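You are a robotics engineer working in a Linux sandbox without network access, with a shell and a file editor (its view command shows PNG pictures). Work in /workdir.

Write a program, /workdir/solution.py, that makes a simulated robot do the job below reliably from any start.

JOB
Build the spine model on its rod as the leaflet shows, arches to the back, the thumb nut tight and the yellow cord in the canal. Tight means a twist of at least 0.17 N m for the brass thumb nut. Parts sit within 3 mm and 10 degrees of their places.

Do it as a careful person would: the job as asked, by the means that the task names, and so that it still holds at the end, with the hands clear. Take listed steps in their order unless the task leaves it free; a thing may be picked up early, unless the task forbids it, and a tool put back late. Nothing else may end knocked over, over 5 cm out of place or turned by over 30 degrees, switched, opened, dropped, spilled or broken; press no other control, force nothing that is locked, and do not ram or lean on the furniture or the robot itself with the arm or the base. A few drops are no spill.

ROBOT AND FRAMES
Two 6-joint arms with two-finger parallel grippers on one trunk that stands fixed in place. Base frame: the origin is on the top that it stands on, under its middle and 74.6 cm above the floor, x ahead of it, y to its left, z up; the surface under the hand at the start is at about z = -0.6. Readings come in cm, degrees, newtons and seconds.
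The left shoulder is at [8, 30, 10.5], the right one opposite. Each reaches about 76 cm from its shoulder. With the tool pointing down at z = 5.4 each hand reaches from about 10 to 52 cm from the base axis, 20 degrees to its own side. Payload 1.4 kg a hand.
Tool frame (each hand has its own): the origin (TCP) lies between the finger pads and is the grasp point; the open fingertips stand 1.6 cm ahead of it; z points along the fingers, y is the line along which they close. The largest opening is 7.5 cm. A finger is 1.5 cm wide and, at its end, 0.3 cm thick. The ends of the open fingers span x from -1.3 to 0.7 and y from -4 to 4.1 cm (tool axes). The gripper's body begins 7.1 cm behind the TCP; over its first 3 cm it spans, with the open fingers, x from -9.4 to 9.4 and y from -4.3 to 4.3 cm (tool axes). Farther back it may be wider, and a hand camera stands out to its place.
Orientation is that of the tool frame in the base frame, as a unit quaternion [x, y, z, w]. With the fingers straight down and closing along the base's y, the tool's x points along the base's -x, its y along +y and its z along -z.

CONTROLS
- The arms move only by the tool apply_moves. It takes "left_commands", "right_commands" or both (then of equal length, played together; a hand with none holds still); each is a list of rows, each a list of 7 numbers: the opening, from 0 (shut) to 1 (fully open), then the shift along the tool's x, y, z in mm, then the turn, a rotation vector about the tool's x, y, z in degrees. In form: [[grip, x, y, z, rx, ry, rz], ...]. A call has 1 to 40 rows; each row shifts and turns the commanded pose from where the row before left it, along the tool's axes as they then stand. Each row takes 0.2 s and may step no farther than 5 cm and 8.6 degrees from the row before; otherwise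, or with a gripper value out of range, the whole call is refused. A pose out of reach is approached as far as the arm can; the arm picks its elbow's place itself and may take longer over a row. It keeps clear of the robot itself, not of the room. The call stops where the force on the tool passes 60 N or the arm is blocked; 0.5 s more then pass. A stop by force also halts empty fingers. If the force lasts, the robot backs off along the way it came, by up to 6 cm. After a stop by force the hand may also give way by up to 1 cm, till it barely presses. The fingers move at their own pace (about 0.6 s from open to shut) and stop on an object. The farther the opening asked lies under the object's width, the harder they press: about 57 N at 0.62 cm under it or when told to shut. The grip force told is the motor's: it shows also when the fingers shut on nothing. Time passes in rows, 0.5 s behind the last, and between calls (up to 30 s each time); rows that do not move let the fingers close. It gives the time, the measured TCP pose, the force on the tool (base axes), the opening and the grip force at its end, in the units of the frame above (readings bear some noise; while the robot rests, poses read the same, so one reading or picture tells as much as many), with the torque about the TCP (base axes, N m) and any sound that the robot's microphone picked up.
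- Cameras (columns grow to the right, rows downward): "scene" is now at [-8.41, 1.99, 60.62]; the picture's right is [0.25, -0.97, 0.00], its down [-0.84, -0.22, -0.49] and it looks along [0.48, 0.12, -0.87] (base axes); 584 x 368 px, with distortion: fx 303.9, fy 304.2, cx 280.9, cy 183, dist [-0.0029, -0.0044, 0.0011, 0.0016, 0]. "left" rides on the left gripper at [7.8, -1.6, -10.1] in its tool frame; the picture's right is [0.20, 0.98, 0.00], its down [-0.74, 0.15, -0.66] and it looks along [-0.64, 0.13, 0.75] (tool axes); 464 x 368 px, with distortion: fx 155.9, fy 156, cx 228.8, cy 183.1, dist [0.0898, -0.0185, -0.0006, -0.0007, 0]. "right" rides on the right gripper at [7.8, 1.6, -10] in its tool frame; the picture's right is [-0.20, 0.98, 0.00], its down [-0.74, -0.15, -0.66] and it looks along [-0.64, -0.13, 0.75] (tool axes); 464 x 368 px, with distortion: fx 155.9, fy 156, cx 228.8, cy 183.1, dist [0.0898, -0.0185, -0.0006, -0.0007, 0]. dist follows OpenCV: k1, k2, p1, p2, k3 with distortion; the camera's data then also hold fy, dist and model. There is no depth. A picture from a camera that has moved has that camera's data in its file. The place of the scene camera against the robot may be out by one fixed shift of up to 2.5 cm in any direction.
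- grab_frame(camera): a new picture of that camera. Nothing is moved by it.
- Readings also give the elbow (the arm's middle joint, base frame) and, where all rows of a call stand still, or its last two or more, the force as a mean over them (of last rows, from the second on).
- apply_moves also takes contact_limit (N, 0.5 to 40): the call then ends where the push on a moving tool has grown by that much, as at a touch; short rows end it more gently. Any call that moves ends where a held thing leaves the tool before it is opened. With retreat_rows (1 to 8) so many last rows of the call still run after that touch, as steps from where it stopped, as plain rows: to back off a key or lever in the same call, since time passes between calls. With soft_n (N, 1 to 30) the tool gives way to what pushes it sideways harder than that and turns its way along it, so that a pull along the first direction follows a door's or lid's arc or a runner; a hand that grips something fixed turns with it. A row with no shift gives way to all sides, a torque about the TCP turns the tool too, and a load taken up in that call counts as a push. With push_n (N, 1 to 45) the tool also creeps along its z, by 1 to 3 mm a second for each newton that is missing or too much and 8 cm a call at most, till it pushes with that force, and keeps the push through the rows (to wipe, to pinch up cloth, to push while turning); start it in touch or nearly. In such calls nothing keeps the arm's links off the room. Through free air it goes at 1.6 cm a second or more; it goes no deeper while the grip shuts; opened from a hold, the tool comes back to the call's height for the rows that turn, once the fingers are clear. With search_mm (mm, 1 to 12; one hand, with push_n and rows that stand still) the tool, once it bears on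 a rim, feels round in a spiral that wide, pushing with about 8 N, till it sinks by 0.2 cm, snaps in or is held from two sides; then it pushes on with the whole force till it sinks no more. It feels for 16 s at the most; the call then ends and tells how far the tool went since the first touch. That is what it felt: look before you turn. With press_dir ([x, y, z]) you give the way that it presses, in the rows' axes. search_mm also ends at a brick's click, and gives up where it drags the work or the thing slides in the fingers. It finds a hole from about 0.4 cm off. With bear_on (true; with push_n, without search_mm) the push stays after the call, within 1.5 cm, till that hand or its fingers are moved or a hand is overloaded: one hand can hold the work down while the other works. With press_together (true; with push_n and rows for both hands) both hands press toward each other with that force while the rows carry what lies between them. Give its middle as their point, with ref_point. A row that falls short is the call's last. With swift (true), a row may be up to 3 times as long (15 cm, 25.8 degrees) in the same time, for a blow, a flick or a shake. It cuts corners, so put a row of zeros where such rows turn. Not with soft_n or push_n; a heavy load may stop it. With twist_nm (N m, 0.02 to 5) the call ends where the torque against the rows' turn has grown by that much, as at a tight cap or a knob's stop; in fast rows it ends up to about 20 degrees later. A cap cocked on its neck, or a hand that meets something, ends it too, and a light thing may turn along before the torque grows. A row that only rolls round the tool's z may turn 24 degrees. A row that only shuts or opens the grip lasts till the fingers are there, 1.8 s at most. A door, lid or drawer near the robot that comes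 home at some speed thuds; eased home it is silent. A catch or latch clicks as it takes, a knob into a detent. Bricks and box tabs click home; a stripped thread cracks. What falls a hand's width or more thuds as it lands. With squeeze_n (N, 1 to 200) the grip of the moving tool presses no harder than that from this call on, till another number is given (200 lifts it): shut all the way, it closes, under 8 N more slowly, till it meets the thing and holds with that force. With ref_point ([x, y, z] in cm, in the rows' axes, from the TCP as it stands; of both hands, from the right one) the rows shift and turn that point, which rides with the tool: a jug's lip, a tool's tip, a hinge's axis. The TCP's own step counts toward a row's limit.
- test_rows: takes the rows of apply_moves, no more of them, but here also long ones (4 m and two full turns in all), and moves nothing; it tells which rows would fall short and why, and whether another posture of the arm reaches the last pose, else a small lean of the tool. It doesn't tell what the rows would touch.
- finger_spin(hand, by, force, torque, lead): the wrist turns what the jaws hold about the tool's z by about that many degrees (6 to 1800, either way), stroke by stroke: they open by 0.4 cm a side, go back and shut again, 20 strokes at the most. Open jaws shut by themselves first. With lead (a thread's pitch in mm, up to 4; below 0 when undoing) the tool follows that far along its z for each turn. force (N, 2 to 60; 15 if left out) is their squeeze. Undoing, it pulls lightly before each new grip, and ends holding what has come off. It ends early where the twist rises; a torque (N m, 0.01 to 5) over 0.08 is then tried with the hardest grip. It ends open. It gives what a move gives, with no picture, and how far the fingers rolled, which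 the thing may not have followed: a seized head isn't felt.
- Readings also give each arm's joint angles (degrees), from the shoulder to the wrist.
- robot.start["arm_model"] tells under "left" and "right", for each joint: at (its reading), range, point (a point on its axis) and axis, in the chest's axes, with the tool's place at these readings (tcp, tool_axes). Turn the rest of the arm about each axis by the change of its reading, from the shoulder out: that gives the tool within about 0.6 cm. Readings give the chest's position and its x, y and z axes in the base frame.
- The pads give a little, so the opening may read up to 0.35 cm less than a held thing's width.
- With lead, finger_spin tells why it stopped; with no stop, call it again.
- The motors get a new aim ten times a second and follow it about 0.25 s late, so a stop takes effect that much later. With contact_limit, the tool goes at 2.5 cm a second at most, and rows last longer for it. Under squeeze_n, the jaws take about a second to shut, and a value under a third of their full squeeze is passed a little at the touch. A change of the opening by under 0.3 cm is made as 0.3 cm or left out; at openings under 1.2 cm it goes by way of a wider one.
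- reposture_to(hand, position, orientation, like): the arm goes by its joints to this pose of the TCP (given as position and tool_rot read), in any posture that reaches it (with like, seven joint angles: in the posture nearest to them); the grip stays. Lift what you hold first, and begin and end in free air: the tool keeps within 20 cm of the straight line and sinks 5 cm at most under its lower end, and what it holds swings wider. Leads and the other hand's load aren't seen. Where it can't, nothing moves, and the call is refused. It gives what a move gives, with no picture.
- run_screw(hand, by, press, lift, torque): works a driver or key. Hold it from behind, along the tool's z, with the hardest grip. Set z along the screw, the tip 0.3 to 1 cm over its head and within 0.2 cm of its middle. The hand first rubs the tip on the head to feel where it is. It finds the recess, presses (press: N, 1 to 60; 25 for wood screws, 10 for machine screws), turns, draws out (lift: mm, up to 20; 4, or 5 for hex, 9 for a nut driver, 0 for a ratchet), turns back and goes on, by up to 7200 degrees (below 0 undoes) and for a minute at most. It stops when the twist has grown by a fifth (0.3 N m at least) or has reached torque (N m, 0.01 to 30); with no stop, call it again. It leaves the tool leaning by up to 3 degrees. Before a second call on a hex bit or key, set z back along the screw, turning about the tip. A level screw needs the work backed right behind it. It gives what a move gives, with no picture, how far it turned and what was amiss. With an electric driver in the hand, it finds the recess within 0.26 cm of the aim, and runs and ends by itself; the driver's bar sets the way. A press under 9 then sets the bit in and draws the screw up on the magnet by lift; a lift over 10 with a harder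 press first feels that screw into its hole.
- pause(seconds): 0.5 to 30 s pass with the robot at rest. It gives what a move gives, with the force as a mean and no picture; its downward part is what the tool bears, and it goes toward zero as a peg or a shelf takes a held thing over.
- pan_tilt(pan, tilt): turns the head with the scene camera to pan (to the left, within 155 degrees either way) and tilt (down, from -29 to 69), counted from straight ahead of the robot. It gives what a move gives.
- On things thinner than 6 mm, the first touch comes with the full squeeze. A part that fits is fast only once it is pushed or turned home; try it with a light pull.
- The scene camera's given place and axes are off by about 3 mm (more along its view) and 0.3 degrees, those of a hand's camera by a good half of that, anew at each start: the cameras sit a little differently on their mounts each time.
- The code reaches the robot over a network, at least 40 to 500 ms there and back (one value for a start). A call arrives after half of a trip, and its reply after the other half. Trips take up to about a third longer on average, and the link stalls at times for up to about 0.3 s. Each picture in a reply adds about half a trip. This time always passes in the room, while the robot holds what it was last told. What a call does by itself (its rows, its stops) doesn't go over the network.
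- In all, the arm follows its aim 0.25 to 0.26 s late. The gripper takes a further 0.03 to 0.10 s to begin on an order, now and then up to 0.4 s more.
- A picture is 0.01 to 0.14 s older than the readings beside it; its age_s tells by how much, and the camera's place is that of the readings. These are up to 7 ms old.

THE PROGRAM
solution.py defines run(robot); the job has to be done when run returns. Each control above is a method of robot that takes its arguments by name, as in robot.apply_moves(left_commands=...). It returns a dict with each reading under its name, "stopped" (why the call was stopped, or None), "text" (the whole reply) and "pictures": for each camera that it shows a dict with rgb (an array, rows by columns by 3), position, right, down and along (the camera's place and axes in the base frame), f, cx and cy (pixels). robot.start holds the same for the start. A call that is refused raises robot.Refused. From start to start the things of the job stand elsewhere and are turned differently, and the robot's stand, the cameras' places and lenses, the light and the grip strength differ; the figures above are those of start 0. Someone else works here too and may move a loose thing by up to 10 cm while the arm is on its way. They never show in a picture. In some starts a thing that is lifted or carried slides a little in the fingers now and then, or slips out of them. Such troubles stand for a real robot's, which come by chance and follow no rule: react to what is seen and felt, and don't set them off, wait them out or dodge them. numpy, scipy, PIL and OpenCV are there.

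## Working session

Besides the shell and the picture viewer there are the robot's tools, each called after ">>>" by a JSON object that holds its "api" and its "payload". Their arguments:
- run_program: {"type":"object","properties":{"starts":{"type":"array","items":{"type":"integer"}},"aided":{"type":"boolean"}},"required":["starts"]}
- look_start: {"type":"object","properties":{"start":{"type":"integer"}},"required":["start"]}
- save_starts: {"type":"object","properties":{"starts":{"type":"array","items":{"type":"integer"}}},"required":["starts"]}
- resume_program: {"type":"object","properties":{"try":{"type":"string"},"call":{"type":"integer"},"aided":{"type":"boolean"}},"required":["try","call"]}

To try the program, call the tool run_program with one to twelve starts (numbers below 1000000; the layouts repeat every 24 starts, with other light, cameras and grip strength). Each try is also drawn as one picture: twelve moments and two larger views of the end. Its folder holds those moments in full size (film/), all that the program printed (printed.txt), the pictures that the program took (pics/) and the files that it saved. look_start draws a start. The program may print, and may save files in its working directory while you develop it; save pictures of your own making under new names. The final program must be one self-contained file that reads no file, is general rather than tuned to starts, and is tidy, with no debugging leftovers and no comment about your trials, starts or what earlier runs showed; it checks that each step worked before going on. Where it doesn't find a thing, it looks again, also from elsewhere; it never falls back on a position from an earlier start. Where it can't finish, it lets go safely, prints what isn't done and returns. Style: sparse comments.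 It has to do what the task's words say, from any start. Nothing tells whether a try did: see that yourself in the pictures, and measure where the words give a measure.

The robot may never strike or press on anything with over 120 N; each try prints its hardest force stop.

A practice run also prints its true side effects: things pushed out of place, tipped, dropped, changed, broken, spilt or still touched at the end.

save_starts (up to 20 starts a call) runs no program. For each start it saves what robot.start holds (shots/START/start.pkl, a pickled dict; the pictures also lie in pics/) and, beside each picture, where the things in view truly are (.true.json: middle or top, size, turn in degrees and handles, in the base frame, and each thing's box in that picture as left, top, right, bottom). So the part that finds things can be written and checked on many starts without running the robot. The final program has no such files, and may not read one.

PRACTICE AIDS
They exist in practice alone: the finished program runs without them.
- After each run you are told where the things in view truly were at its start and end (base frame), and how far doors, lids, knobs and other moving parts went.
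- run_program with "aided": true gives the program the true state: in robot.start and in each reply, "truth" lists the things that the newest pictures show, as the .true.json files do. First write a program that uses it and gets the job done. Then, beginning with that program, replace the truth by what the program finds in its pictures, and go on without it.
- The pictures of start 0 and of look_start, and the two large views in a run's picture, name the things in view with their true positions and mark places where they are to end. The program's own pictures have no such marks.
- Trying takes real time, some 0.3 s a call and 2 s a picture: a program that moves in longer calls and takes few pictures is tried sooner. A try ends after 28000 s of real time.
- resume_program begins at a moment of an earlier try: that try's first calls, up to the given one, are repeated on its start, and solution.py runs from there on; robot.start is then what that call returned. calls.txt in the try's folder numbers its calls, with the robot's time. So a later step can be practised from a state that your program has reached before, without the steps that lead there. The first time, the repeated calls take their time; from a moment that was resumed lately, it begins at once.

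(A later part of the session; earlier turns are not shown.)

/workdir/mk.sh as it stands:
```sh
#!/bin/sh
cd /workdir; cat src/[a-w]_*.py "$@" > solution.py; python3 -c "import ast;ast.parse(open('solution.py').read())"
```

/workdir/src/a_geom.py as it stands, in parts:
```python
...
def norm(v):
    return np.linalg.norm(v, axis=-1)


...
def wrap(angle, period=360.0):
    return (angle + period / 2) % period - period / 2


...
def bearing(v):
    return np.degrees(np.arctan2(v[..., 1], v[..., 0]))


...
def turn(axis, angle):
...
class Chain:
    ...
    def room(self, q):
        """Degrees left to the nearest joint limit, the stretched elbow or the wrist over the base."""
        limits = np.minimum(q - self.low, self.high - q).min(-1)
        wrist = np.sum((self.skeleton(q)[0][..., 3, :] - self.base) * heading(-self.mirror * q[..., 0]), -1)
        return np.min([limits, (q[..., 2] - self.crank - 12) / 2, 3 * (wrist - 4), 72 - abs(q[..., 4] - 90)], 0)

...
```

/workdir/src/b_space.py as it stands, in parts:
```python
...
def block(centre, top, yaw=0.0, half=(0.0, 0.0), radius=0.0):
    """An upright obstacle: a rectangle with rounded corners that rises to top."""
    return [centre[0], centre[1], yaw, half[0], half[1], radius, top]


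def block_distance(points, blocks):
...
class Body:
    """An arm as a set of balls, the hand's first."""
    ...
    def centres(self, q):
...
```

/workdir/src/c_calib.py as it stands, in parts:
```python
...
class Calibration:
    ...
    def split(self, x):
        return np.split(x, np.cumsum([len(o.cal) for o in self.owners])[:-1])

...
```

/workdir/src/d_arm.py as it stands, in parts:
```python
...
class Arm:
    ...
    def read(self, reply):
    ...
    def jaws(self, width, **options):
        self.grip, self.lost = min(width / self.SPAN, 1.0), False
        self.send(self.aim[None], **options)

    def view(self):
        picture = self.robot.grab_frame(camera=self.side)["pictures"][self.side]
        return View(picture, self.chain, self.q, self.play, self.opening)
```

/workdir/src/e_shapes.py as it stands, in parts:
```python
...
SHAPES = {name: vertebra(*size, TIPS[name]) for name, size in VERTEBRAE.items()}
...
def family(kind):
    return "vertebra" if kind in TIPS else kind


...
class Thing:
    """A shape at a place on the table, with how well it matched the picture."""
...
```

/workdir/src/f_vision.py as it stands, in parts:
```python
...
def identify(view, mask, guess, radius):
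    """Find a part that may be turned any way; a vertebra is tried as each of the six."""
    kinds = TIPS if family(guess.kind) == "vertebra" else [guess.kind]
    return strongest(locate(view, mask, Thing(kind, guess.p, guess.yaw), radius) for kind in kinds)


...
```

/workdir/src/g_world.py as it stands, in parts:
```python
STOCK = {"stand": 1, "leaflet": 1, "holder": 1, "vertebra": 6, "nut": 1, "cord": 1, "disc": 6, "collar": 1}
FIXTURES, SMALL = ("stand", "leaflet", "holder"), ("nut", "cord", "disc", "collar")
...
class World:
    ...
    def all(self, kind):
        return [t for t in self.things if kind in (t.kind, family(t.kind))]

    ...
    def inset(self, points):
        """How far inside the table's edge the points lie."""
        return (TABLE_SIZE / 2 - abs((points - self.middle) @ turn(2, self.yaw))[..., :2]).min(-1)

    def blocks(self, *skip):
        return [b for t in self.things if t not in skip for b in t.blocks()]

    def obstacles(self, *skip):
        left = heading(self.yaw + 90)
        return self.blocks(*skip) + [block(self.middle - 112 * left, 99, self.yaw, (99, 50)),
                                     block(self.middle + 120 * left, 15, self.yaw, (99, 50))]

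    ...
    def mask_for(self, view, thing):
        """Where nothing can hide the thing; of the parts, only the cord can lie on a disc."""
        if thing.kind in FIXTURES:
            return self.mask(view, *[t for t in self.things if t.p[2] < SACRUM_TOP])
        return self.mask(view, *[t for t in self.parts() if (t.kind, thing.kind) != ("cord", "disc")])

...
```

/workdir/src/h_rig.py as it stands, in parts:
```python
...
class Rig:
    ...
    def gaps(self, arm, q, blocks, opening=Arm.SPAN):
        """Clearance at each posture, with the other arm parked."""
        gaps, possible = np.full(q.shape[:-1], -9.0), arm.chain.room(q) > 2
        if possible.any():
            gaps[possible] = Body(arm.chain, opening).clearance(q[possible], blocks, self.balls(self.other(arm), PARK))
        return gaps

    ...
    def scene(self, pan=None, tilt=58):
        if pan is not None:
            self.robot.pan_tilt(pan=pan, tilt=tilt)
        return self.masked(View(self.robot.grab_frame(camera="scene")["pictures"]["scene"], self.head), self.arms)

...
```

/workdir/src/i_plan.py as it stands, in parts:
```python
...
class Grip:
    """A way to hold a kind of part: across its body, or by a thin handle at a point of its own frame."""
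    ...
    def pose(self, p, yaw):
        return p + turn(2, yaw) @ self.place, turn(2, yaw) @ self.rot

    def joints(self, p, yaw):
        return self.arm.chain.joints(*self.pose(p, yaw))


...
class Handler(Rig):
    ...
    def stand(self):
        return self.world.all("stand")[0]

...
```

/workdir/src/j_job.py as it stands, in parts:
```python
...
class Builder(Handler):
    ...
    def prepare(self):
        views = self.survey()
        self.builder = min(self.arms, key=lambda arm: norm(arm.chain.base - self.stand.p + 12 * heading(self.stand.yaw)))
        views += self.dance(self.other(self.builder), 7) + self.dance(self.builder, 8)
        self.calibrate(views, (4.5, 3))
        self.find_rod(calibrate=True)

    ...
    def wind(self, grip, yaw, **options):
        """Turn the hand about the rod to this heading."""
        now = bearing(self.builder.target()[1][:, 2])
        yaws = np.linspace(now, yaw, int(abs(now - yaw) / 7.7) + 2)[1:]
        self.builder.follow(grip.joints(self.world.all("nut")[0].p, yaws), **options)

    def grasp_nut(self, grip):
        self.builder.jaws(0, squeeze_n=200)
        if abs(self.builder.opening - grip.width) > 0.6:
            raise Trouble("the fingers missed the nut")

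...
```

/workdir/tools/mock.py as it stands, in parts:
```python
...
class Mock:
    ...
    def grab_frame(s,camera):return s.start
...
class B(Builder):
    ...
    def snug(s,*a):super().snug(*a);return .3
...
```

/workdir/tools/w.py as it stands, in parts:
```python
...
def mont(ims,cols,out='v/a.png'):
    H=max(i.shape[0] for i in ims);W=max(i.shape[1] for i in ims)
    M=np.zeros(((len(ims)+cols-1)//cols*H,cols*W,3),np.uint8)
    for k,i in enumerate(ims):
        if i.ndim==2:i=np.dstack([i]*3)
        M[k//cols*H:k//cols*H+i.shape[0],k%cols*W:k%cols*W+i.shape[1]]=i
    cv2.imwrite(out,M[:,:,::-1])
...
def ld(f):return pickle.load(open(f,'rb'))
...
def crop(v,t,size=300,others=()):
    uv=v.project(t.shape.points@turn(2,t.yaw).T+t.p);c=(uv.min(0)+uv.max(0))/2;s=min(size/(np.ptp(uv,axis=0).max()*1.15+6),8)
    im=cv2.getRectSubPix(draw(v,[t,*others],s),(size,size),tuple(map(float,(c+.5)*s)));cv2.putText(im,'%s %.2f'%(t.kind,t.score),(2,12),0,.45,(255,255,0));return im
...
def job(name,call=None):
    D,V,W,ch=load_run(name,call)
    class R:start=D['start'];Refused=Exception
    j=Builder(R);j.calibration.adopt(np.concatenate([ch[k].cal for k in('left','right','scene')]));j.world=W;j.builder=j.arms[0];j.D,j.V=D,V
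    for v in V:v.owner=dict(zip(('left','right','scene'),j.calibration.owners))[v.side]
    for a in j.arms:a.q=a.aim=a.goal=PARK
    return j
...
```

>>> {"api": "run_program", "payload": {"starts": [112,114,96,98,103,104], "aided": true}}

```text
start 112: the program ran to its end; ended at 1225 s after 721 calls; force stops 0; side effects: none; picture: runs/038_start112/film.png
truly, at the start (base frame, cm): spinal disc middle [20.0, 2.8, -0.5], turned -116.0 degrees; red tipped vertebra middle [36.2, 46.2, 0.4], turned -72.0 degrees; spinal disc middle [23.0, -5.3, -0.5], turned -133.0 degrees; spinal disc middle [48.3, 0.5, -0.5], turned -13.0 degrees; yellow tipped vertebra middle [30.6, 64.1, 0.4], turned -7.0 degrees; spinal disc middle [34.7, -5.4, -0.5], turned -75.0 degrees; green tipped vertebra middle [38.8, 32.6, 0.4], turned -70.0 degrees; spinal disc middle [25.6, -19.3, -0.5], turned -31.0 degrees; blue tipped vertebra middle [42.1, 60.1, 0.3], turned 163.0 degrees; spinal disc middle [49.5, 15.0, -0.5], turned 8.0 degrees; purple tipped vertebra middle [10.8, 54.6, 0.3], turned 14.0 degrees; black collar middle [24.1, -12.5, -0.4], turned -151.0 degrees; spinal cord model middle [23.6, -6.8, 0.4], turned -128.0 degrees; brass thumb nut middle [15.0, -11.2, -0.2], turned 20.0 degrees; cord holder middle [40.0, -23.4, 3.0], turned -93.0 degrees; spine stand middle [33.6, 15.9, 12.8], turned -93.0 degrees
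truly, at the end (base frame, cm): spinal disc middle [32.3, 16.0, 14.9], turned -95.0 degrees; red tipped vertebra middle [34.9, 15.7, 6.8], turned -94.0 degrees; spinal disc middle [32.3, 16.0, 18.1], turned -93.0 degrees; orange tipped vertebra middle [35.0, 15.7, 10.0], turned -94.0 degrees; spinal disc middle [32.3, 15.9, 8.4], turned 86.0 degrees; yellow tipped vertebra middle [35.0, 15.7, 13.3], turned -94.0 degrees; spinal disc middle [32.3, 16.0, 11.7], turned -94.0 degrees; green tipped vertebra middle [35.0, 15.7, 16.5], turned -94.0 degrees; spinal disc middle [32.3, 16.0, 21.2], turned 86.0 degrees; blue tipped vertebra middle [35.0, 15.7, 19.7], turned -94.0 degrees; purple tipped vertebra middle [35.1, 15.7, 22.8], turned -94.0 degrees; black collar middle [32.2, 16.0, 24.3], turned -79.0 degrees; spinal cord model middle [35.1, 16.0, 21.1], turned 79.0 degrees; brass thumb nut middle [32.3, 15.9, 25.4], turned -111.0 degrees

start 114: the program ran to its end; ended at 1640 s after 805 calls; force stops 0; side effects: none; picture: runs/038_start114/film.png
truly, at the start (base frame, cm): spinal disc middle [29.4, -59.7, 0.3], turned 86.0 degrees; red tipped vertebra middle [39.1, 12.8, 1.1], turned -107.0 degrees; spinal disc middle [28.6, -38.2, 0.3], turned -70.0 degrees; orange tipped vertebra middle [20.1, -16.0, 1.1], turned 171.0 degrees; spinal disc middle [48.4, -31.1, 0.3], turned 46.0 degrees; yellow tipped vertebra middle [23.1, 29.9, 1.1], turned 73.0 degrees; spinal disc middle [34.1, 0.4, 0.3], turned -95.0 degrees; green tipped vertebra middle [43.3, -3.7, 1.1], turned -20.0 degrees; spinal disc middle [19.7, -67.1, 0.3], turned -26.0 degrees; blue tipped vertebra middle [34.7, 31.0, 1.1], turned -1.0 degrees; spinal disc middle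 [48.9, -39.5, 0.3], turned -98.0 degrees; purple tipped vertebra middle [17.2, 11.8, 1.0], turned -161.0 degrees; spinal cord model middle [19.9, -65.9, 1.1], turned -95.0 degrees; brass thumb nut middle [21.4, -52.6, 0.6], turned -88.0 degrees; spine stand middle [36.4, -18.7, 13.5], turned -94.0 degrees; cord holder middle [42.1, -58.2, 3.8], turned -94.0 degrees
truly, at the end (base frame, cm): spinal disc middle [35.2, -18.6, 18.9], turned 86.0 degrees; red tipped vertebra middle [38.0, -18.8, 7.5], turned -93.0 degrees; spinal disc middle [35.3, -18.6, 15.7], turned -93.0 degrees; orange tipped vertebra middle [37.9, -18.8, 10.8], turned -93.0 degrees; yellow tipped vertebra middle [38.0, -18.8, 14.1], turned -93.0 degrees; spinal disc middle [35.2, -18.7, 12.4], turned -93.0 degrees; green tipped vertebra middle [38.0, -18.8, 17.3], turned -93.0 degrees; spinal disc middle [35.2, -18.7, 22.0], turned 80.0 degrees; blue tipped vertebra middle [38.1, -18.5, 20.4], turned -87.0 degrees; spinal disc middle [35.3, -18.7, 9.2], turned -92.0 degrees; purple tipped vertebra middle [38.1, -18.5, 23.5], turned -87.0 degrees; spinal cord model middle [22.6, -33.7, 0.7], turned 61.0 degrees; brass thumb nut middle [21.4, -52.6, 0.6], turned -88.0 degrees

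start 96: the program ran to its end; ended at 1191 s after 697 calls; force stops 0; side effects: none; picture: runs/038_start96/film.png
truly, at the start (base frame, cm): spinal disc middle [20.5, 6.4, -0.2], turned 174.0 degrees; red tipped vertebra middle [49.5, 34.4, 0.7], turned -99.0 degrees; spinal disc middle [49.1, -5.6, -0.2], turned -106.0 degrees; orange tipped vertebra middle [35.1, 53.5, 0.7], turned 113.0 degrees; spinal disc middle [7.3, -9.5, -0.2], turned -15.0 degrees; yellow tipped vertebra middle [50.2, 50.3, 0.7], turned 163.0 degrees; spinal disc middle [21.1, -4.6, -0.2], turned -164.0 degrees; green tipped vertebra middle [19.6, 24.2, 0.6], turned 169.0 degrees; spinal disc middle [38.6, -13.0, -0.2], turned -90.0 degrees; blue tipped vertebra middle [28.3, 40.0, 0.6], turned 29.0 degrees; spinal disc middle [59.0, -17.0, -0.2], turned 144.0 degrees; purple tipped vertebra middle [33.2, 25.8, 0.5], turned 73.0 degrees; black collar middle [30.4, -28.0, -0.1], turned 123.0 degrees; spinal cord model middle [10.7, -12.3, 0.2], turned -5.0 degrees; brass thumb nut middle [41.4, -19.5, 0.1], turned 130.0 degrees; cord holder middle [39.2, -29.1, 3.3], turned -102.0 degrees
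truly, at the end (base frame, cm): spinal disc middle [37.7, 11.1, 12.0], turned -102.0 degrees; red tipped vertebra middle [40.3, 10.5, 7.1], turned -102.0 degrees; orange tipped vertebra middle [40.3, 10.5, 10.4], turned -101.0 degrees; spinal disc middle [37.7, 11.1, 21.6], turned -101.0 degrees; yellow tipped vertebra middle [40.4, 10.5, 13.7], turned -102.0 degrees; spinal disc middle [37.7, 11.1, 18.4], turned -101.0 degrees; green tipped vertebra middle [40.4, 10.5, 16.9], turned -101.0 degrees; blue tipped vertebra middle [40.4, 10.5, 20.0], turned -101.0 degrees; spinal disc middle [37.7, 11.0, 15.3], turned -101.0 degrees; purple tipped vertebra middle [40.5, 10.6, 23.1], turned -100.0 degrees; black collar middle [37.7, 11.1, 24.6], turned -109.0 degrees; spinal cord model middle [40.5, 10.5, 21.4], turned 69.0 degrees; brass thumb nut middle [37.7, 11.1, 25.8], turned 147.0 degrees

start 98: the program ran to its end; ended at 1375 s after 780 calls; force stops 0; side effects: none; picture: runs/038_start98/film.png
truly, at the start (base frame, cm): spinal disc middle [44.4, -10.3, -0.4], turned 6.0 degrees; red tipped vertebra middle [35.8, 12.0, 0.4], turned -106.0 degrees; spinal disc middle [54.2, -19.7, -0.4], turned -131.0 degrees; orange tipped vertebra middle [11.2, -10.1, 0.4], turned 12.0 degrees; spinal disc middle [8.7, -49.5, -0.4], turned -73.0 degrees; yellow tipped vertebra middle [20.5, 34.0, 0.4], turned -102.0 degrees; spinal disc middle [20.4, -2.9, -0.4], turned -98.0 degrees; green tipped vertebra middle [20.5, 6.9, 0.4], turned -8.0 degrees; spinal disc middle [58.7, -48.3, -0.4], turned -45.0 degrees; blue tipped vertebra middle [33.5, 27.8, 0.4], turned -26.0 degrees; spinal disc middle [30.0, -53.1, -0.4], turned 143.0 degrees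; purple tipped vertebra middle [17.7, 19.3, 0.3], turned 46.0 degrees; black collar middle [35.8, -27.5, -0.4], turned -124.0 degrees; spinal cord model middle [23.3, -42.0, 0.0], turned -105.0 degrees; brass thumb nut middle [49.0, -30.0, -0.1], turned -79.0 degrees; leaflet middle [54.7, 16.8, 12.4], turned -86.0 degrees
truly, at the end (base frame, cm): red tipped vertebra middle [33.7, -9.8, 6.8], turned -87.0 degrees; orange tipped vertebra middle [33.7, -9.9, 10.1], turned -89.0 degrees; spinal disc middle [31.0, -9.9, 21.3], turned 91.0 degrees; yellow tipped vertebra middle [33.8, -9.8, 13.4], turned -88.0 degrees; spinal disc middle [31.0, -9.9, 11.7], turned -87.0 degrees; green tipped vertebra middle [33.8, -9.8, 16.6], turned -89.0 degrees; spinal disc middle [31.0, -9.9, 15.0], turned -90.0 degrees; blue tipped vertebra middle [33.8, -9.8, 19.7], turned -89.0 degrees; spinal disc middle [31.0, -9.9, 18.1], turned -89.0 degrees; purple tipped vertebra middle [33.8, -9.9, 22.8], turned -90.0 degrees; black collar middle [30.9, -9.8, 24.3], turned -129.0 degrees; spinal cord model middle [33.9, -9.8, 21.1], turned 82.0 degrees; brass thumb nut middle [31.0, -9.9, 25.5], turned 78.0 degrees

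start 103: the program ran to its end; ended at 1535 s after 797 calls; force stops 0; side effects: none; picture: runs/038_start103/film.png
truly, at the start (base frame, cm): spinal disc middle [34.3, -65.4, -0.5], turned 158.0 degrees; red tipped vertebra middle [37.9, 10.4, 0.4], turned -162.0 degrees; spinal disc middle [24.6, -65.9, -0.5], turned 98.0 degrees; orange tipped vertebra middle [20.5, -15.9, 0.4], turned 145.0 degrees; spinal disc middle [30.8, -35.3, -0.5], turned -142.0 degrees; yellow tipped vertebra middle [14.2, 16.3, 0.4], turned -93.0 degrees; spinal disc middle [42.1, -57.9, -0.5], turned 150.0 degrees; green tipped vertebra middle [38.9, -3.6, 0.3], turned 91.0 degrees; spinal disc middle [60.9, -30.2, -0.5], turned 7.0 degrees; blue tipped vertebra middle [25.7, 26.2, 0.3], turned -4.0 degrees; purple tipped vertebra middle [28.4, 5.8, 0.2], turned -175.0 degrees; spinal cord model middle [40.8, -35.6, -0.1], turned 75.0 degrees; brass thumb nut middle [58.9, -23.9, -0.2], turned 75.0 degrees; spine stand middle [38.6, -18.5, 12.8], turned -84.0 degrees; cord holder middle [51.1, -56.4, 3.0], turned -84.0 degrees; leaflet middle [60.6, 3.6, 12.4], turned -78.0 degrees
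truly, at the end (base frame, cm): spinal disc middle [37.4, -18.7, 18.1], turned -83.0 degrees; red tipped vertebra middle [40.1, -18.3, 6.8], turned -84.0 degrees; spinal disc middle [37.4, -18.7, 21.2], turned 96.0 degrees; orange tipped vertebra middle [40.1, -18.3, 10.0], turned -84.0 degrees; spinal disc middle [37.4, -18.6, 8.4], turned -83.0 degrees; yellow tipped vertebra middle [40.1, -18.3, 13.3], turned -84.0 degrees; spinal disc middle [37.5, -18.6, 14.9], turned -83.0 degrees; green tipped vertebra middle [40.2, -18.4, 16.5], turned -84.0 degrees; spinal disc middle [37.5, -18.6, 5.1], turned -84.0 degrees; blue tipped vertebra middle [40.2, -18.3, 19.7], turned -83.0 degrees; spinal disc middle [37.5, -18.6, 11.7], turned -84.0 degrees; purple tipped vertebra middle [40.2, -18.4, 22.7], turned -84.0 degrees; black collar middle [60.6, -58.3, -0.4], turned -167.0 degrees; spinal cord model middle [33.3, -37.3, -0.1], turned 61.0 degrees; brass thumb nut middle [32.3, -45.6, -0.2], turned 159.0 degrees

start 104: the program ran to its end; ended at 1214 s after 686 calls; force stops 0; side effects: none; picture: runs/038_start104/film.png
truly, at the start (base frame, cm): spinal disc middle [42.8, -5.7, -0.3], turned -57.0 degrees; red tipped vertebra middle [51.3, 45.7, 0.6], turned -123.0 degrees; spinal disc middle [29.1, -41.1, -0.3], turned 55.0 degrees; orange tipped vertebra middle [10.7, 10.0, 0.6], turned 9.0 degrees; spinal disc middle [53.0, -12.3, -0.3], turned 176.0 degrees; yellow tipped vertebra middle [35.6, 51.5, 0.5], turned 57.0 degrees; spinal disc middle [48.5, -21.5, -0.3], turned -108.0 degrees; green tipped vertebra middle [39.2, 30.3, 0.5], turned 142.0 degrees; spinal disc middle [42.3, -15.0, -0.3], turned 173.0 degrees;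 blue tipped vertebra middle [54.0, 58.8, 0.5], turned 18.0 degrees; spinal disc middle [27.9, -9.2, -0.3], turned 25.0 degrees; purple tipped vertebra middle [24.6, 30.5, 0.4], turned -158.0 degrees; black collar middle [18.3, -7.6, -0.3], turned 134.0 degrees; spinal cord model middle [53.9, -9.1, 0.1], turned 112.0 degrees; brass thumb nut middle [12.9, -14.9, 0.0], turned 70.0 degrees; cord holder middle [36.3, -29.2, 3.2], turned -102.0 degrees
truly, at the end (base frame, cm): red tipped vertebra middle [37.9, 10.4, 7.0], turned -102.0 degrees; spinal disc middle [35.4, 11.0, 21.4], turned -103.0 degrees; orange tipped vertebra middle [38.0, 10.4, 10.2], turned -102.0 degrees; spinal disc middle [35.3, 10.9, 8.6], turned 77.0 degrees; yellow tipped vertebra middle [38.1, 10.3, 13.5], turned -102.0 degrees; spinal disc middle [35.4, 11.0, 18.3], turned 77.0 degrees; green tipped vertebra middle [38.0, 10.4, 16.7], turned -103.0 degrees; spinal disc middle [35.3, 11.0, 11.9], turned -103.0 degrees; blue tipped vertebra middle [38.1, 10.3, 19.9], turned -103.0 degrees; spinal disc middle [35.3, 10.9, 15.1], turned 78.0 degrees; purple tipped vertebra middle [38.1, 10.3, 23.0], turned -103.0 degrees; black collar middle [35.3, 11.0, 24.5], turned -169.0 degrees; spinal cord model middle [38.1, 10.6, 21.3], turned 89.0 degrees; brass thumb nut middle [35.4, 10.9, 25.6], turned 123.0 degrees
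```

```bash
cd /workdir; python3 tools/sum.py 112 114 96 98 103 104 | cut -c1-900
```

```text
112 |dis 
   Trouble: the fingers missed the cord
   |dis put p1 |red put p1 |dis put p1 |ora put p1 |dis p1 |yel p1 |dis p1 |gre p1 |dis p1 |blu put put p1 |dis p1 |pur LOOK83@690 EXPL['vertebra']@690 put p1 |col p1 |nut p2 |tig snug0.14 snug0.17 snug0.28 |lay p3 gauge2.46 cord(0.03,0.30,-0.05)4 
   The model is built.
   end@1225
114 |dis EXPL['collar']@123 
   231 !! 88 stopped in row 3 (right hand): the held thing left the tool; the commanded pose is now the measured one ['stopped in row 3 (right hand): the
   
   Trouble: the right arm stopped: stopped in row 3 (right hand): the held thing left the tool; the commanded pose is now the measure
   |dis EXPL['cord']@236 put p1 |red put TRACKcol0.27 p1 |dis p1 |ora put TRACKcol0.26 p1 |dis p1 |yel put TRACKcol0.27 p1 |dis TRACKcol0.43 put p1 |gre TRACKcol0.43 put TRACKcol0.29 p1 |dis TRACKcol0.4 p1 |blu TRACKcol0.43 put TRACKcol0.25 p1 |dis TRACKcol0.43 LOOK97@839 p1 |pur TRACKcol0.42 put TRACKcol0.29 p1 |col TRACKcol0.41 LOOK110@948 EXPL['collar']@948 put LOOK126@1042 EXPL['collar']@1042 
   Trouble: no way to take the collar
   |col EXPL['collar']@1119 LOOK152@1202 LOOK155@1208 
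   Trouble: no way to take the collar
   |col EXPL['collar']@1212 
   1286 !! 637 None ['the right forearm leant on something, up to 4 N']
   
   1288 !! 638 None ['the right forearm leant on something, up to 8 N']
   
   1289 !! 639 None ['the right forearm leant on something, up to 13 N']
   
   1290 !! 640 None ['the right forearm leant on something, up to 8 N']
   
   Trouble: the fingers missed the collar
   
   1292 !! 641 None ['the right forearm leant on something, up to 6 N']
   
   1294 !! 643 None ['the right forearm leant on something, up to 6 N']
   |col LOOK171@1298 LOOK174@1305 EXPL['collar']@1305 LOOK188@1380 EXPL['collar']@1380 
   Trouble: the collar is not in sight
   |col EXPL['collar']@1443 
   Trouble: the collar is not in sight
   |col EXPL['collar']@1502 LOOK226@1587 EXPL['collar']@1587 
   Trouble: the collar is not in sight
   
   Not done: mounting the collar, mounting the nut, tightening the nut, laying the cord.
   end@1640
96 |dis p1 |red p1 |dis p1 |ora put p1 |dis put p1 |yel put put p1 |dis put p1 |gre put p1 |dis p1 |blu put p1 |dis put p1 |pur put p1 |col put p1 |nut p1 |tig snug0.3 |lay 
   Trouble: the fingers missed the cord
   |lay put p2 gauge2.48 cord(0.07,-0.10,-0.05)2 
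   The model is built.
   end@1191
98 |dis p1 |red put p1 |dis p1 |ora put p1 |dis put p3 |yel put LOOK52@440 put p1 |dis p1 |gre p1 |dis put p2 |blu put p1 |dis put p1 |pur p1 |col p2 |nut p2 |tig snug0.19 snug0.18 snug0.25 |lay 
   Trouble: the fingers missed the cord
   |lay put p3 gauge2.29 cord(0.15,0.10,-0.05)3 
   The model is built.
   end@1375
103 |dis put p1 |red put 
   Trouble: the fingers missed the red
   |red LOOK35@241 put p1 |dis p1 |ora put p1 |dis put p1 |yel put p1 |dis put p1 |gre put p1 |dis p1 |blu p1 |dis p1 |pur put p1 |col 
   Trouble: no way to take the collar
   |col EXPL['collar']@800 LOOK108@869 EXPL['collar']@869 LOOK122@952 EXPL['collar']@952 
   Trouble: no way to take the collar
   |col EXPL['collar']@1018 LOOK148@1104 EXPL['collar']@1104 
   Trouble: no way to take the collar
   |col EXPL['collar']@1135 put 
   Trouble: no way to take the collar
   |col EXPL['collar']@1223 LOOK181@1293 EXPL['collar']@1293 put LOOK197@1383 EXPL['collar']@1383 
   Trouble: no way to take the collar
   |col EXPL['collar']@1454 LOOK223@1511 
   Trouble: the fingers missed the collar
   
   Not done: mounting the collar, mounting the nut, tightening the nut, laying the cord.
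   end@1535
104 |dis p1 |red put p1 |dis put TRACKcor0.36 p1 |ora put p1 |dis put p1 |yel put p1 |dis p1 |gre put p3 |dis put p1 |blu put p1 |dis put p1 |pur put p1 |col p1 |nut p2 |tig snug0.29 |lay put p2 gauge2.41 cord(-0.02,0.29,-0.05)4 
   The model is built.
   end@1214
```

```bash
cd /workdir && cat > tools/lay2.py <<'E'
__name__='x'
exec(open('tools/prep.py').read())
L=ld('v/layouts.pkl')
for d in sorted(glob.glob('runs/0[2-9]*_start*')):
    n=int(d.split('start')[1])%24
    if not os.path.exists(d+'/D.pkl') or 'prepared' not in open(d+'/printed.txt').read():continue
    D=ld(d+'/D.pkl');T=[Thing(*t) for t in L[n][2]];seen=set()
    for tt,l in D['truth']:
        for x,raw in zip(map(thing,l),l):
            if x is None:continue
            if x.kind in FIXTURES:T=[t for t in T if t.kind!=x.kind]+[x]
            elif raw['centre'][2]<3 and x.kind not in seen and sum(t.kind==x.kind for t in T)<(6 if x.kind=='disc' else 1) and not any(t.kind==x.kind and norm(t.p-x.p)<3 for t in T):T.append(x);print(n,'+',x.kind,x.p,round(tt))
    L[n]=(*L[n][:2],[(t.kind,t.p,t.yaw) for t in T])
pickle.dump(L,open('v/layouts.pkl','wb'))
print({n:[k for k,c in STOCK.items() if sum(family(t[0])==k for t in L[n][2])<c] for n in range(24) if len(L[n][2])<18})
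E
python3 tools/lay2.py; cat > /tmp/e.py <<'E'
import sys;sys.path.insert(0,'tools')
from mock import *
SHAPES['holder'].blocks=np.array([block((0,0),7.8,half=(3,3)),block((0,0),.5,half=(4,4))])
for n in(7,18):
  m=Mock(ld(f'shots/{n}/start.pkl'));j=B(m);j.layout=ld('v/layouts.pkl')[n];j.prepare()
  t=j.world.all('collar')[0];R=[];j.world.things=[u for u in j.world.things if u.kind in FIXTURES+('collar',)];arm=j.arms[1]
  for way in itertools.product([0],(0,12,18,25,30,36,44,51),(-30,-20,-10,0,10,20,30)):
    g=Grip(arm,'collar',*way)
    for a in range(0,360,10):
        q=g.joints(t.p,a)
        if arm.chain.room(q)>2.5:
            b=Body(arm.chain,g.opening);c=b.centres(q);d=[((block_distance(c,u.blocks())-b.radii),u.kind) for u in j.world.things if u is not t];k=len(b.tool)
            R.append((round(float(j.gaps(arm,q[None],j.world.obstacles(t),g.opening)[0]),1),way,a,sorted([(round(float(x.min()),1),kk,int(x.argmin()-k)) for x,kk in d])[:1],q.round().tolist()))
  print(n,t.p,j.world.inset(t.p))
  for lean in(0,10,20,30):
    for r in [r for r in sorted(R)[::-1] if abs(r[1][2])==lean][:2]:print(r)
E
python3 /tmp/e.py
```

```text
11 + disc [ 15.8 -36.    0. ] 12
7 + disc [ 70.1 -48.3   0. ] 15
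7 + collar [ 60.6 -58.3   0. ] 16
16 + orange [19.74 37.81  0.  ] 0
18 + collar [ 46.6 -65.4   0. ] 92
{14: ['holder']}
7 [ 60.6 -58.3   0. ] 16.87919068997673
(0.3, (0, 51, 0), 280, [(0.9, 'holder', -15)], [-18.0, 69.0, 32.0, 49.0, 133.0, 49.0])
(0.3, (0, 44, 0), 290, [(0.3, 'holder', -15)], [-21.0, 66.0, 35.0, 46.0, 122.0, 39.0])
(0.9, (0, 36, 10), 330, [(0.9, 'holder', -15)], [-24.0, 65.0, 36.0, 45.0, 104.0, 5.0])
(0.8, (0, 36, 10), 340, [(0.8, 'holder', -15)], [-25.0, 61.0, 43.0, 40.0, 97.0, -4.0])
(1.4, (0, 36, 20), 340, [(1.4, 'holder', -21)], [-22.0, 62.0, 41.0, 40.0, 109.0, -2.0])
(1.2, (0, 44, 20), 320, [(1.2, 'holder', -15)], [-19.0, 65.0, 39.0, 41.0, 123.0, 18.0])
(2.0, (0, 36, 30), 340, [(2.0, 'holder', -21)], [-19.0, 67.0, 34.0, 44.0, 121.0, 1.0])
(1.7, (0, 36, 30), 350, [(1.7, 'holder', -21)], [-20.0, 58.0, 52.0, 30.0, 114.0, -9.0])
18 [ 46.6 -65.4   0. ] 14.196520731087872
(1.1, (0, 25, 0), 280, [(1.1, 'holder', -14)], [-39.0, 55.0, 50.0, 56.0, 106.0, 38.0])
(0.9, (0, 18, 0), 330, [(0.9, 'holder', -1)], [-41.0, 62.0, 35.0, 65.0, 87.0, -11.0])
(2.0, (0, 12, -10), 270, [(2.0, 'holder', -1)], [-44.0, 60.0, 39.0, 66.0, 92.0, 45.0])
(1.8, (0, 12, -10), 280, [(1.8, 'holder', -1)], [-44.0, 63.0, 33.0, 68.0, 89.0, 35.0])
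(2.3, (0, 0, -20), 270, [(2.3, 'holder', -31)], [-49.0, 64.0, 33.0, 69.0, 75.0, 43.0])
(2.0, (0, 0, -20), 260, [(2.0, 'holder', -31)], [-49.0, 57.0, 48.0, 59.0, 78.0, 53.0])
(2.3, (0, 0, -30), 270, [(2.3, 'holder', -31)], [-52.0, 53.0, 57.0, 50.0, 67.0, 42.0])
(2.2, (0, 18, -30), 310, [(2.2, 'holder', -20)], [-51.0, 62.0, 38.0, 62.0, 60.0, -1.0])
```

```bash
cd /workdir && cat > /tmp/e.py <<'E'
exec(open('tools/w.py').read())
ims=[]
for n in(112,96,98,114,103):
    L=open(f'runs/038_start{n}/printed.txt').read().split('\n');i=next(i for i,l in enumerate(L) if 'missed the' in l or 'left the tool' in l)
    l=[l for l in L[:i] if ' look ' in l][-1];print(n,l[:170]);print('   ',*[x[:150] for x in L[i-2:i+8] if ' pick ' in x or ' look ' in x and x!=l][:3],sep='\n    ')
    j=job(f'038_start{n}');k=int(l.split()[2]);v=j.V[k];s=v.side
    M=[m for m in j.D['mov'] if m[3]['clock']>v.t and 'squeeze_n' in m[2]][0];arm=j.arms[s=='right'];arm.read(M[3]);p,R=arm.pose()
    T=[x for tt,l in j.D['truth'] if abs(tt-v.t)<.01 for x in map(thing,l) if x];c=[t for t in T if t.kind==('cord' if n!=103 else 'red')][0]
    print('    open',M[3][s+'_opening'],'tcp in part',(p-c.p)@turn(2,c.yaw),'z axis',R[:,2]@turn(2,c.yaw),c.p,c.yaw)
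    f=identify(v,j.world.mask_for(v,c),c,4);ims.append(crop(v,f,300))
mont(ims,5)
E
python3 /tmp/e.py
```

```text
112 152  look 24 cord True [20.94 -5.56] [-0.03  0.19] -39.19 0.81 (array([23.6, -6.8,  0.4]), -128.0, 75)
   
    173  look 26 cord True [20.68 -5.25] [-0.26  0.31] -38.41 0.73 (array([23.6, -6.7,  0.4]), -129.0, 75)
    180  pick cord right 180 0 open 1.08 off [ 0.02 -0.   -0.16]
    202  look 28 disc True [48.96 14.76] [ 0.2  -0.04] -82.77 0.87 (array([49.5, 15. , -0.5]), 8.0, 0)
    open 2.21 tcp in part [-1.94 -0.5   2.53] z axis [-0.  0. -1.] [21.71 -5.32  0.  ] -38.0
96 1107  look 106 cord True [ 11.21 -14.34] [-0.22  0.15] 86.44 0.87 (array([ 10.7, -12.3,   0.2]), -5.0, 82)
   
    1141  look 114 cord True [ 11.46 -14.42] [ 0.25 -0.08] 85.67 0.8 (array([ 10.6, -12.2,   0.2]), -5.0, 82)
    1149  pick cord left 180 25 open 1.1 off [-0.14 -0.   -0.22]
    1159  look 116 cord True [20.45  3.39] [-0.05 -0.06] 119.47 0.82 (array([18.3,  5.3,  0.2]), 28.0, 82)
    open 2.2 tcp in part [-0.96 -0.81  2.08] z axis [-0.35 -0.01 -0.94] [ 10.49 -14.69   0.  ] 85.0
98 1279  look 105 cord True [ 21.38 -41.3 ] [-0.2  -0.15] -13.64 0.84 (array([ 23.3, -42. ,   0. ]), -105.0, 82)
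   
    1310  look 113 cord True [ 21.55 -41.33] [ 0.17 -0.02] -15.48 0.85 (array([ 23.4, -42. ,   0. ]), -107.0, 82)
    1319  pick cord right 0 0 open 1.13 off [-0.07  0.   -0.01]
    1334  look 115 cord True [ 20.57 -41.69] [0.1  0.29] 59.86 0.79 (array([ 21.1, -39.7,   0. ]), -31.0, 82)
    open 2.16 tcp in part [-0.91  0.22  2.12] z axis [-0.35 -0.01 -0.94] [ 20.98 -41.38   0.  ] -15.0
114 217  look 35 cord True [ 16.66 -65.89] [ 0.18 -0.03] -4.8 0.82 (array([ 19.9, -65.9,   1.1]), -95.0, 90)
   
    225  pick cord right 0 0 open 1.08 off [-0.14 -0.   -0.07]
    279  look 43 disc True [ 47.75 -31.39] [-0.    0.01] -43.87 0.88 (array([ 48.4, -31.1,   0.3]), 46.0, 0)
    287  pick disc right 0 0 open 4.32 off [0.05 0.   0.09]
    open 1.1 tcp in part [-2.47 -0.16  2.54] z axis [-0.01 -0.   -1.  ] [ 17.51 -65.69   0.  ] -5.0
103 221  look 32 red True [37.66  7.83] [-0.23  0.87] 44.92 0.84 (array([40. , 11.1,  0.4]), -44.0, 0)
   
    241  look 35 red False [37.66  7.83] [0. 0.] 44.92 0.84 (array([38.2, 15.6,  0.4]), -38.0, 0)
    257  look 37 red True [35.78 13.74] [0.29 0.18] 52.03 0.82 (array([38.2, 15.6,  0.4]), -38.0, 0)
    264  pick red left 180 0 open 5.02 off [0.03 0.   0.  ]
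    open 0.0 tcp in part [-2.1  -0.68  2.79] z axis [ 0.82 -0.02 -0.57] [38.12  9.16  0.  ] 46.0
```

View /workdir/v/a.png

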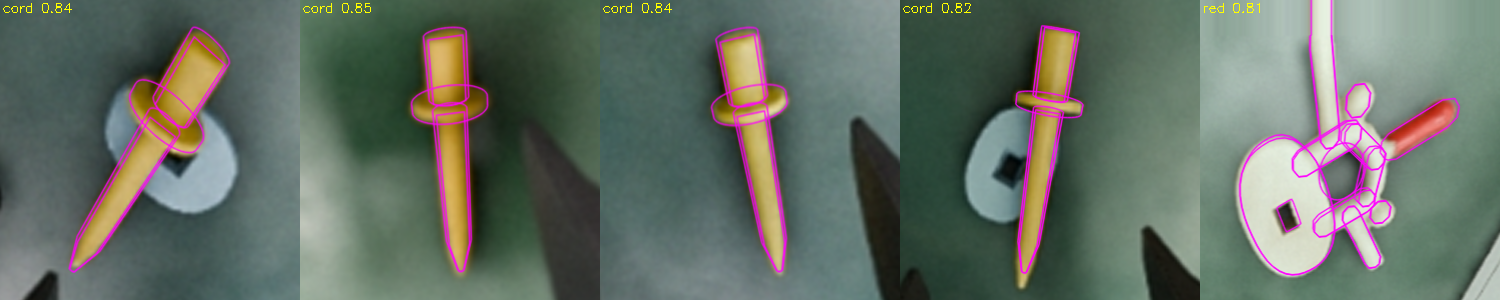

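```bash
cd /workdir && cat > tools/snug.py <<'E'
exec(open('tools/w.py').read())
for n in sys.argv[1:]:
    d=sorted(glob.glob(f'runs/*_start{n}'))[-1];c=[int(l.split()[-1]) for l in open(d+'/printed.txt') if '== tighten' in l]
    if not c:continue
    j=job(d[5:],c[0]);s=ld(d+f'/S{c[0]}.pkl')['builder'];arm=j.arms[s=='right'];out=[];k=0;f0=None;last=None
    for i,name,kw,r in j.D['mov']:
        if i<c[0]:continue
        arm.read(r);yaw=bearing(arm.pose()[1][:,2])
        if 'twist_nm' in kw:k+=1;f0=None
        if name=='pause':
            t=(r[s+'_wrist_torque']+np.cross((arm.pose()[0]-j.stand.p)/100,r[s+'_ft_force']))[2]
            if f0 is None:f0=t;y0=yaw;out.append(f'\n  s{k} f{t:.2f}:')
            else:out.append(f'{100*(t-f0):.0f}@{y0-yaw:.0f}')
    print(n,*out)
E
python3 tools/snug.py 112 98 96 104 76 82 68 70
```

```text
112 
  s21 f0.07: -6@1 2@4 11@8 11@12 11@17 9@20 12@24 10@29 7@32 13@36 15@40 10@44 9@48 12@52 
  s22 f0.03: -8@1 15@4 13@8 15@12 14@16 14@20 20@25 14@29 10@32 14@36 16@40 15@44 17@48 16@52 
  s23 f0.02: -5@1 8@4 14@8 15@12 20@16 19@20 18@25 19@29 38@32
98 
  s21 f0.03: 9@0 13@4 16@8 13@12 13@16 18@19 16@24 17@27 21@32 15@36 20@40 13@44 17@48 17@51 
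  s22 f0.04: -3@1 4@4 6@8 0@12 15@16 14@20 14@24 16@28 16@32 16@36 15@40 18@44 17@48 16@52 
  s23 f0.08: -2@1 11@3 1@8 1@12 -7@16 15@20 17@24 18@28 19@33 27@37 23@41 12@45 15@48 11@53
96 
  s21 f0.06: -6@-1 -5@3 -4@7 4@11 8@15 19@18 21@23 26@27 18@31 23@35 26@39 24@43 30@47 30@51
104 
  s21 f0.04: -1@-0 15@3 19@7 21@11 24@16 18@20 18@24 27@27 30@31
76 
  s22 f0.03: 1@0 3@4 11@8 6@12 6@15 10@19 17@23 18@27 19@31 25@35 25@39 34@43
82 
  s22 f0.02: 11@0 23@4 24@8 21@12 20@16 24@20 15@24 17@29 21@33 28@36 32@40
68 
  s20 f0.05: -6@-0 14@3 18@7 14@11 16@15 22@19 22@23 28@27 30@31
70 
  s21 f0.03: -9@-0 6@3 7@7 15@11 18@16 20@19 24@23 24@27 30@32 33@35
```

```bash
cd /workdir && cat rs.sh; cat > /tmp/e.py <<'E'
exec(open('tools/w.py').read())
for n in (112,98,96,104,76,82,68,70,53,54):
    d=sorted(glob.glob(f'runs/*_start{n}'))[-1];c=[int(l.split()[-1]) for l in open(d+'/printed.txt') if '== tighten' in l][0];D=ld(d+'/D.pkl');s=ld(d+f'/S{c}.pkl')['builder']
    tw=[m[0] for m in D['mov'] if 'twist_nm' in m[2]];P=[m[3] for m in D['mov'] if m[1]=='pause' and m[3][s+'_opening']<3]
    print(n,c,tw[18:],'grip',np.percentile([r[s+'_gripper_force'] for r in P],(0,100)),'open',np.percentile([r[s+'_opening'] for r in P],(0,50,100)),'F',np.mean([r[s+'_ft_force'] for r in P],0))
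E
python3 /tmp/e.py
```

```text
#!/bin/sh
# rs.sh RUN STATECALL script.py : solution.py that starts from a saved state; script defines go(j)
cd /workdir; python3 - "$@" > /tmp/rs.py <<'P'
import sys,glob,base64
d=sorted(glob.glob(f'/workdir/runs/*{sys.argv[1]}'))[-1]
print('import base64\nS=pickle.loads(base64.b64decode(%r))'%base64.b64encode(open(f'{d}/S{sys.argv[2]}.pkl','rb').read()))
print('''def main(robot):
    j=Builder(robot);j.calibration.adopt(np.concatenate(S['cals']))
    W=j.world=World.__new__(World);W.middle,W.yaw,W.refuted,W.things=S['middle'],S['yaw'],[],[]
    for t in S['things']:x=Thing('disc',[0,0,0]);x.__dict__.update(t);W.things.append(x)
    j.top=S['top'];j.builder=j.arms[S['builder']=='right']
    for a,m in zip(j.arms,S.get('mids',[])):a.middle=m
    for a in j.arms:a.sync();a.grip=min(a.opening/7.5,1)
    go(j)''')
P
./mk.sh dbg.py /tmp/rs.py $3
112 462 [557, 562, 567, 608, 649] grip [55.5 56.8] open [2.23 2.35 2.37] F [-0.66 -1.29 10.08]
98 478 [573, 578, 583, 624, 665] grip [58.5 59.5] open [2.21 2.21 2.38] F [ 0.39 -0.95 10.7 ]
96 478 [573, 578, 583] grip [56.3 57.7] open [2.2  2.2  2.34] F [-0.56 -0.73 10.26]
104 499 [594, 599, 604] grip [55.7 56.3] open [2.29 2.29 2.29] F [-0.87 -1.08 11.23]
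76 542 [637, 642, 647, 652] grip [49.5 50.2] open [2.21 2.23 2.25] F [-1.38 -1.02 10.62]
82 528 [623, 628, 633, 638] grip [49.7 50.4] open [2.23 2.23 2.25] F [-1.36 -1.51 10.33]
68 511 [606, 611] grip [51.9 52.3] open [2.39 2.39 2.39] F [ 0.59 -1.36 11.19]
70 540 [635, 640, 645] grip [56.8 57.4] open [2.4 2.4 2.4] F [-1.77 -0.03 10.8 ]
53 519 [614, 619, 624] grip [56.9 57.4] open [2.19 2.22 2.31] F [-1.51 -0.58 10.47]
54 426 [521, 526, 531, 536, 541, 582] grip [51.3 52.4] open [2.37 2.4  2.4 ] F [-1.38 -0.73 10.6 ]
```

```bash
cd /workdir && sed -i "s/@{y0-yaw:.0f}')/\/{r[s+\"_opening\"]*100-200:.0f}')/" tools/snug.py; python3 tools/snug.py 112 98 96 54; cat > x6.py <<'E'
def go(j):
    arm,nut=j.builder,j.world.all('nut')[0];grip=Grip(arm,'nut',0,55,floor=0.25);yaw=bearing(nut.p-arm.chain.base)
    def tr():
        T=arm.reply.get('truth') or j.robot.grab_frame(camera=arm.side)['truth']
        return [next((t['yaw'] for t in T if k in t['name']),None) for k in('nut','purple')]
    tw=j.twist;L=[]
    def twist():
        t=tw();L.append((t,bearing(arm.pose()[1][:,2]),*tr(),arm.opening));return t
    j.twist=twist
    def show(n):print(n,'f%.2f'%L[0][0],L[0][2:4],*['%d/%d/%d'%(100*(l[0]-L[0][0]),L[0][1]-l[1],wrap(L[0][2]-l[2])) for l in L[1:]],L[-1][3],flush=True);L.clear()
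    print(tr())
    for k in range(4):j.snug(grip,yaw);show(k)
    j.wind(grip,yaw);j.grasp_nut(grip);arm.view();j.scene();print([t for t in TRUTH[-1][1] if 'nut' in t['name']],arm.pose());arm.jaws(grip.opening)
E
./rs.sh 038_start112 462 x6.py
```

```text
112 
  s21 f0.07: -6/37 2/37 11/37 11/37 11/35 9/35 12/35 10/35 7/35 13/35 15/35 10/35 9/35 12/35 
  s22 f0.03: -8/23 15/23 13/23 15/23 14/23 14/23 20/23 14/23 10/23 14/23 16/23 15/23 17/23 16/23 
  s23 f0.02: -5/35 8/35 14/35 15/35 20/35 19/35 18/35 19/35 38/32
98 
  s21 f0.03: 9/21 13/21 16/21 13/21 13/21 18/21 16/21 17/21 21/21 15/21 20/21 13/21 17/21 17/21 
  s22 f0.04: -3/35 4/33 6/26 0/21 15/21 14/21 14/21 16/21 16/21 16/21 15/21 18/21 17/21 16/21 
  s23 f0.08: -2/38 11/35 1/35 1/30 -7/23 15/21 17/21 18/21 19/21 27/21 23/21 12/21 15/21 11/21
96 
  s21 f0.06: -6/34 -5/30 -4/24 4/20 8/20 19/20 21/20 26/20 18/20 23/20 26/20 24/20 30/20 30/22
54 
  s23 f0.04: -10/40 13/40 12/40 10/40 11/40 8/40 13/40 8/40 11/40 13/40 13/40 14/40 11/40 11/40 
  s24 f0.05: -5/37 15/37 16/37 14/37 13/37 16/37 11/37 41/37 45/37
```

>>> {"api": "resume_program", "payload": {"try": "038_start112", "call": 570, "aided": true}}

```text
start 112: the program ran to its end; ended at 1176 s after 117 calls; force stops 0; side effects: none; picture: runs/039_start112/film.png
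truly, at the start (base frame, cm): spinal disc middle [20.0, 2.8, -0.5], turned -116.0 degrees; red tipped vertebra middle [36.2, 46.2, 0.4], turned -72.0 degrees; spinal disc middle [23.0, -5.3, -0.5], turned -133.0 degrees; spinal disc middle [48.3, 0.5, -0.5], turned -13.0 degrees; yellow tipped vertebra middle [30.6, 64.1, 0.4], turned -7.0 degrees; spinal disc middle [34.7, -5.4, -0.5], turned -75.0 degrees; green tipped vertebra middle [38.8, 32.6, 0.4], turned -70.0 degrees; spinal disc middle [25.6, -19.3, -0.5], turned -31.0 degrees; blue tipped vertebra middle [42.1, 60.1, 0.3], turned 163.0 degrees; spinal disc middle [49.5, 15.0, -0.5], turned 8.0 degrees; purple tipped vertebra middle [10.8, 54.6, 0.3], turned 14.0 degrees; black collar middle [24.1, -12.5, -0.4], turned -151.0 degrees; spinal cord model middle [23.6, -6.8, 0.4], turned -128.0 degrees; brass thumb nut middle [15.0, -11.2, -0.2], turned 20.0 degrees; cord holder middle [40.0, -23.4, 3.0], turned -93.0 degrees; spine stand middle [33.6, 15.9, 12.8], turned -93.0 degrees
truly, at the end (base frame, cm): spinal disc middle [32.3, 16.2, 14.9], turned -96.0 degrees; red tipped vertebra middle [34.9, 15.9, 6.8], turned -95.0 degrees; spinal disc middle [32.2, 16.2, 18.1], turned -94.0 degrees; orange tipped vertebra middle [35.0, 15.9, 10.0], turned -96.0 degrees; spinal disc middle [32.3, 16.2, 8.4], turned 85.0 degrees; yellow tipped vertebra middle [35.0, 15.9, 13.3], turned -95.0 degrees; spinal disc middle [32.3, 16.2, 11.7], turned -95.0 degrees; green tipped vertebra middle [35.0, 15.9, 16.5], turned -96.0 degrees; spinal disc middle [32.3, 16.2, 21.2], turned 84.0 degrees; blue tipped vertebra middle [35.0, 15.9, 19.7], turned -95.0 degrees; purple tipped vertebra middle [35.0, 15.9,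 22.8], turned -96.0 degrees; black collar middle [32.2, 16.3, 24.3], turned -81.0 degrees; spinal cord model middle [14.6, 10.3, 0.0], turned 90.0 degrees; brass thumb nut middle [32.2, 16.2, 25.4], turned -112.0 degrees; spine stand middle [33.4, 16.1, 12.8], turned -95.0 degrees; leaflet middle [60.9, 39.8, 12.4], turned -89.0 degrees
```

```bash
cd /workdir; cut -c1-420 runs/039_start112/printed.txt | grep -v '^ *$'
```

```text
[29.0, -94.0]
1092 snug 0.11
0 f0.09 (29.0, -94.0) -10/0/0 8/4/3 5/8/8 4/12/11 8/16/15 5/20/19 11/24/23 5/28/28 6/32/31 11/35/35 10/39/39 9/43/43 8/47/47 8/51/51 -94.0
1129 snug 0.14
1 f0.09 (-22.0, -94.0) -12/1/0 9/4/3 11/8/8 6/12/12 10/16/15 10/20/20 13/24/24 14/28/28 14/32/32 12/36/36 9/40/40 12/43/43 14/47/47 12/51/52 -94.0
1160 snug 0.31
2 f0.07 (-74.0, -94.0) -14/0/0 7/3/3 6/7/6 9/11/10 13/16/14 14/19/18 12/24/22 12/28/26 13/32/30 14/35/34 47/39/37 -94.0
1172 snug 0.44
3 f0.05 (-111.0, -94.0) 10/0/0 77/3/2 -96.0
[{'name': 'brass thumb nut', 'centre': [32.2, 16.2, 25.4], 'size': [2.5, 2.5, 1.4], 'yaw': -112.0, 'tilt': 0, 'foot_top_z': [24.7, 26.1]}] (array([30.89, 16.31, 27.74]), array([[-0.5 ,  0.48,  0.72],
       [ 0.28,  0.88, -0.39],
       [-0.82,  0.01, -0.57]]))
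1176 end 1.64
```

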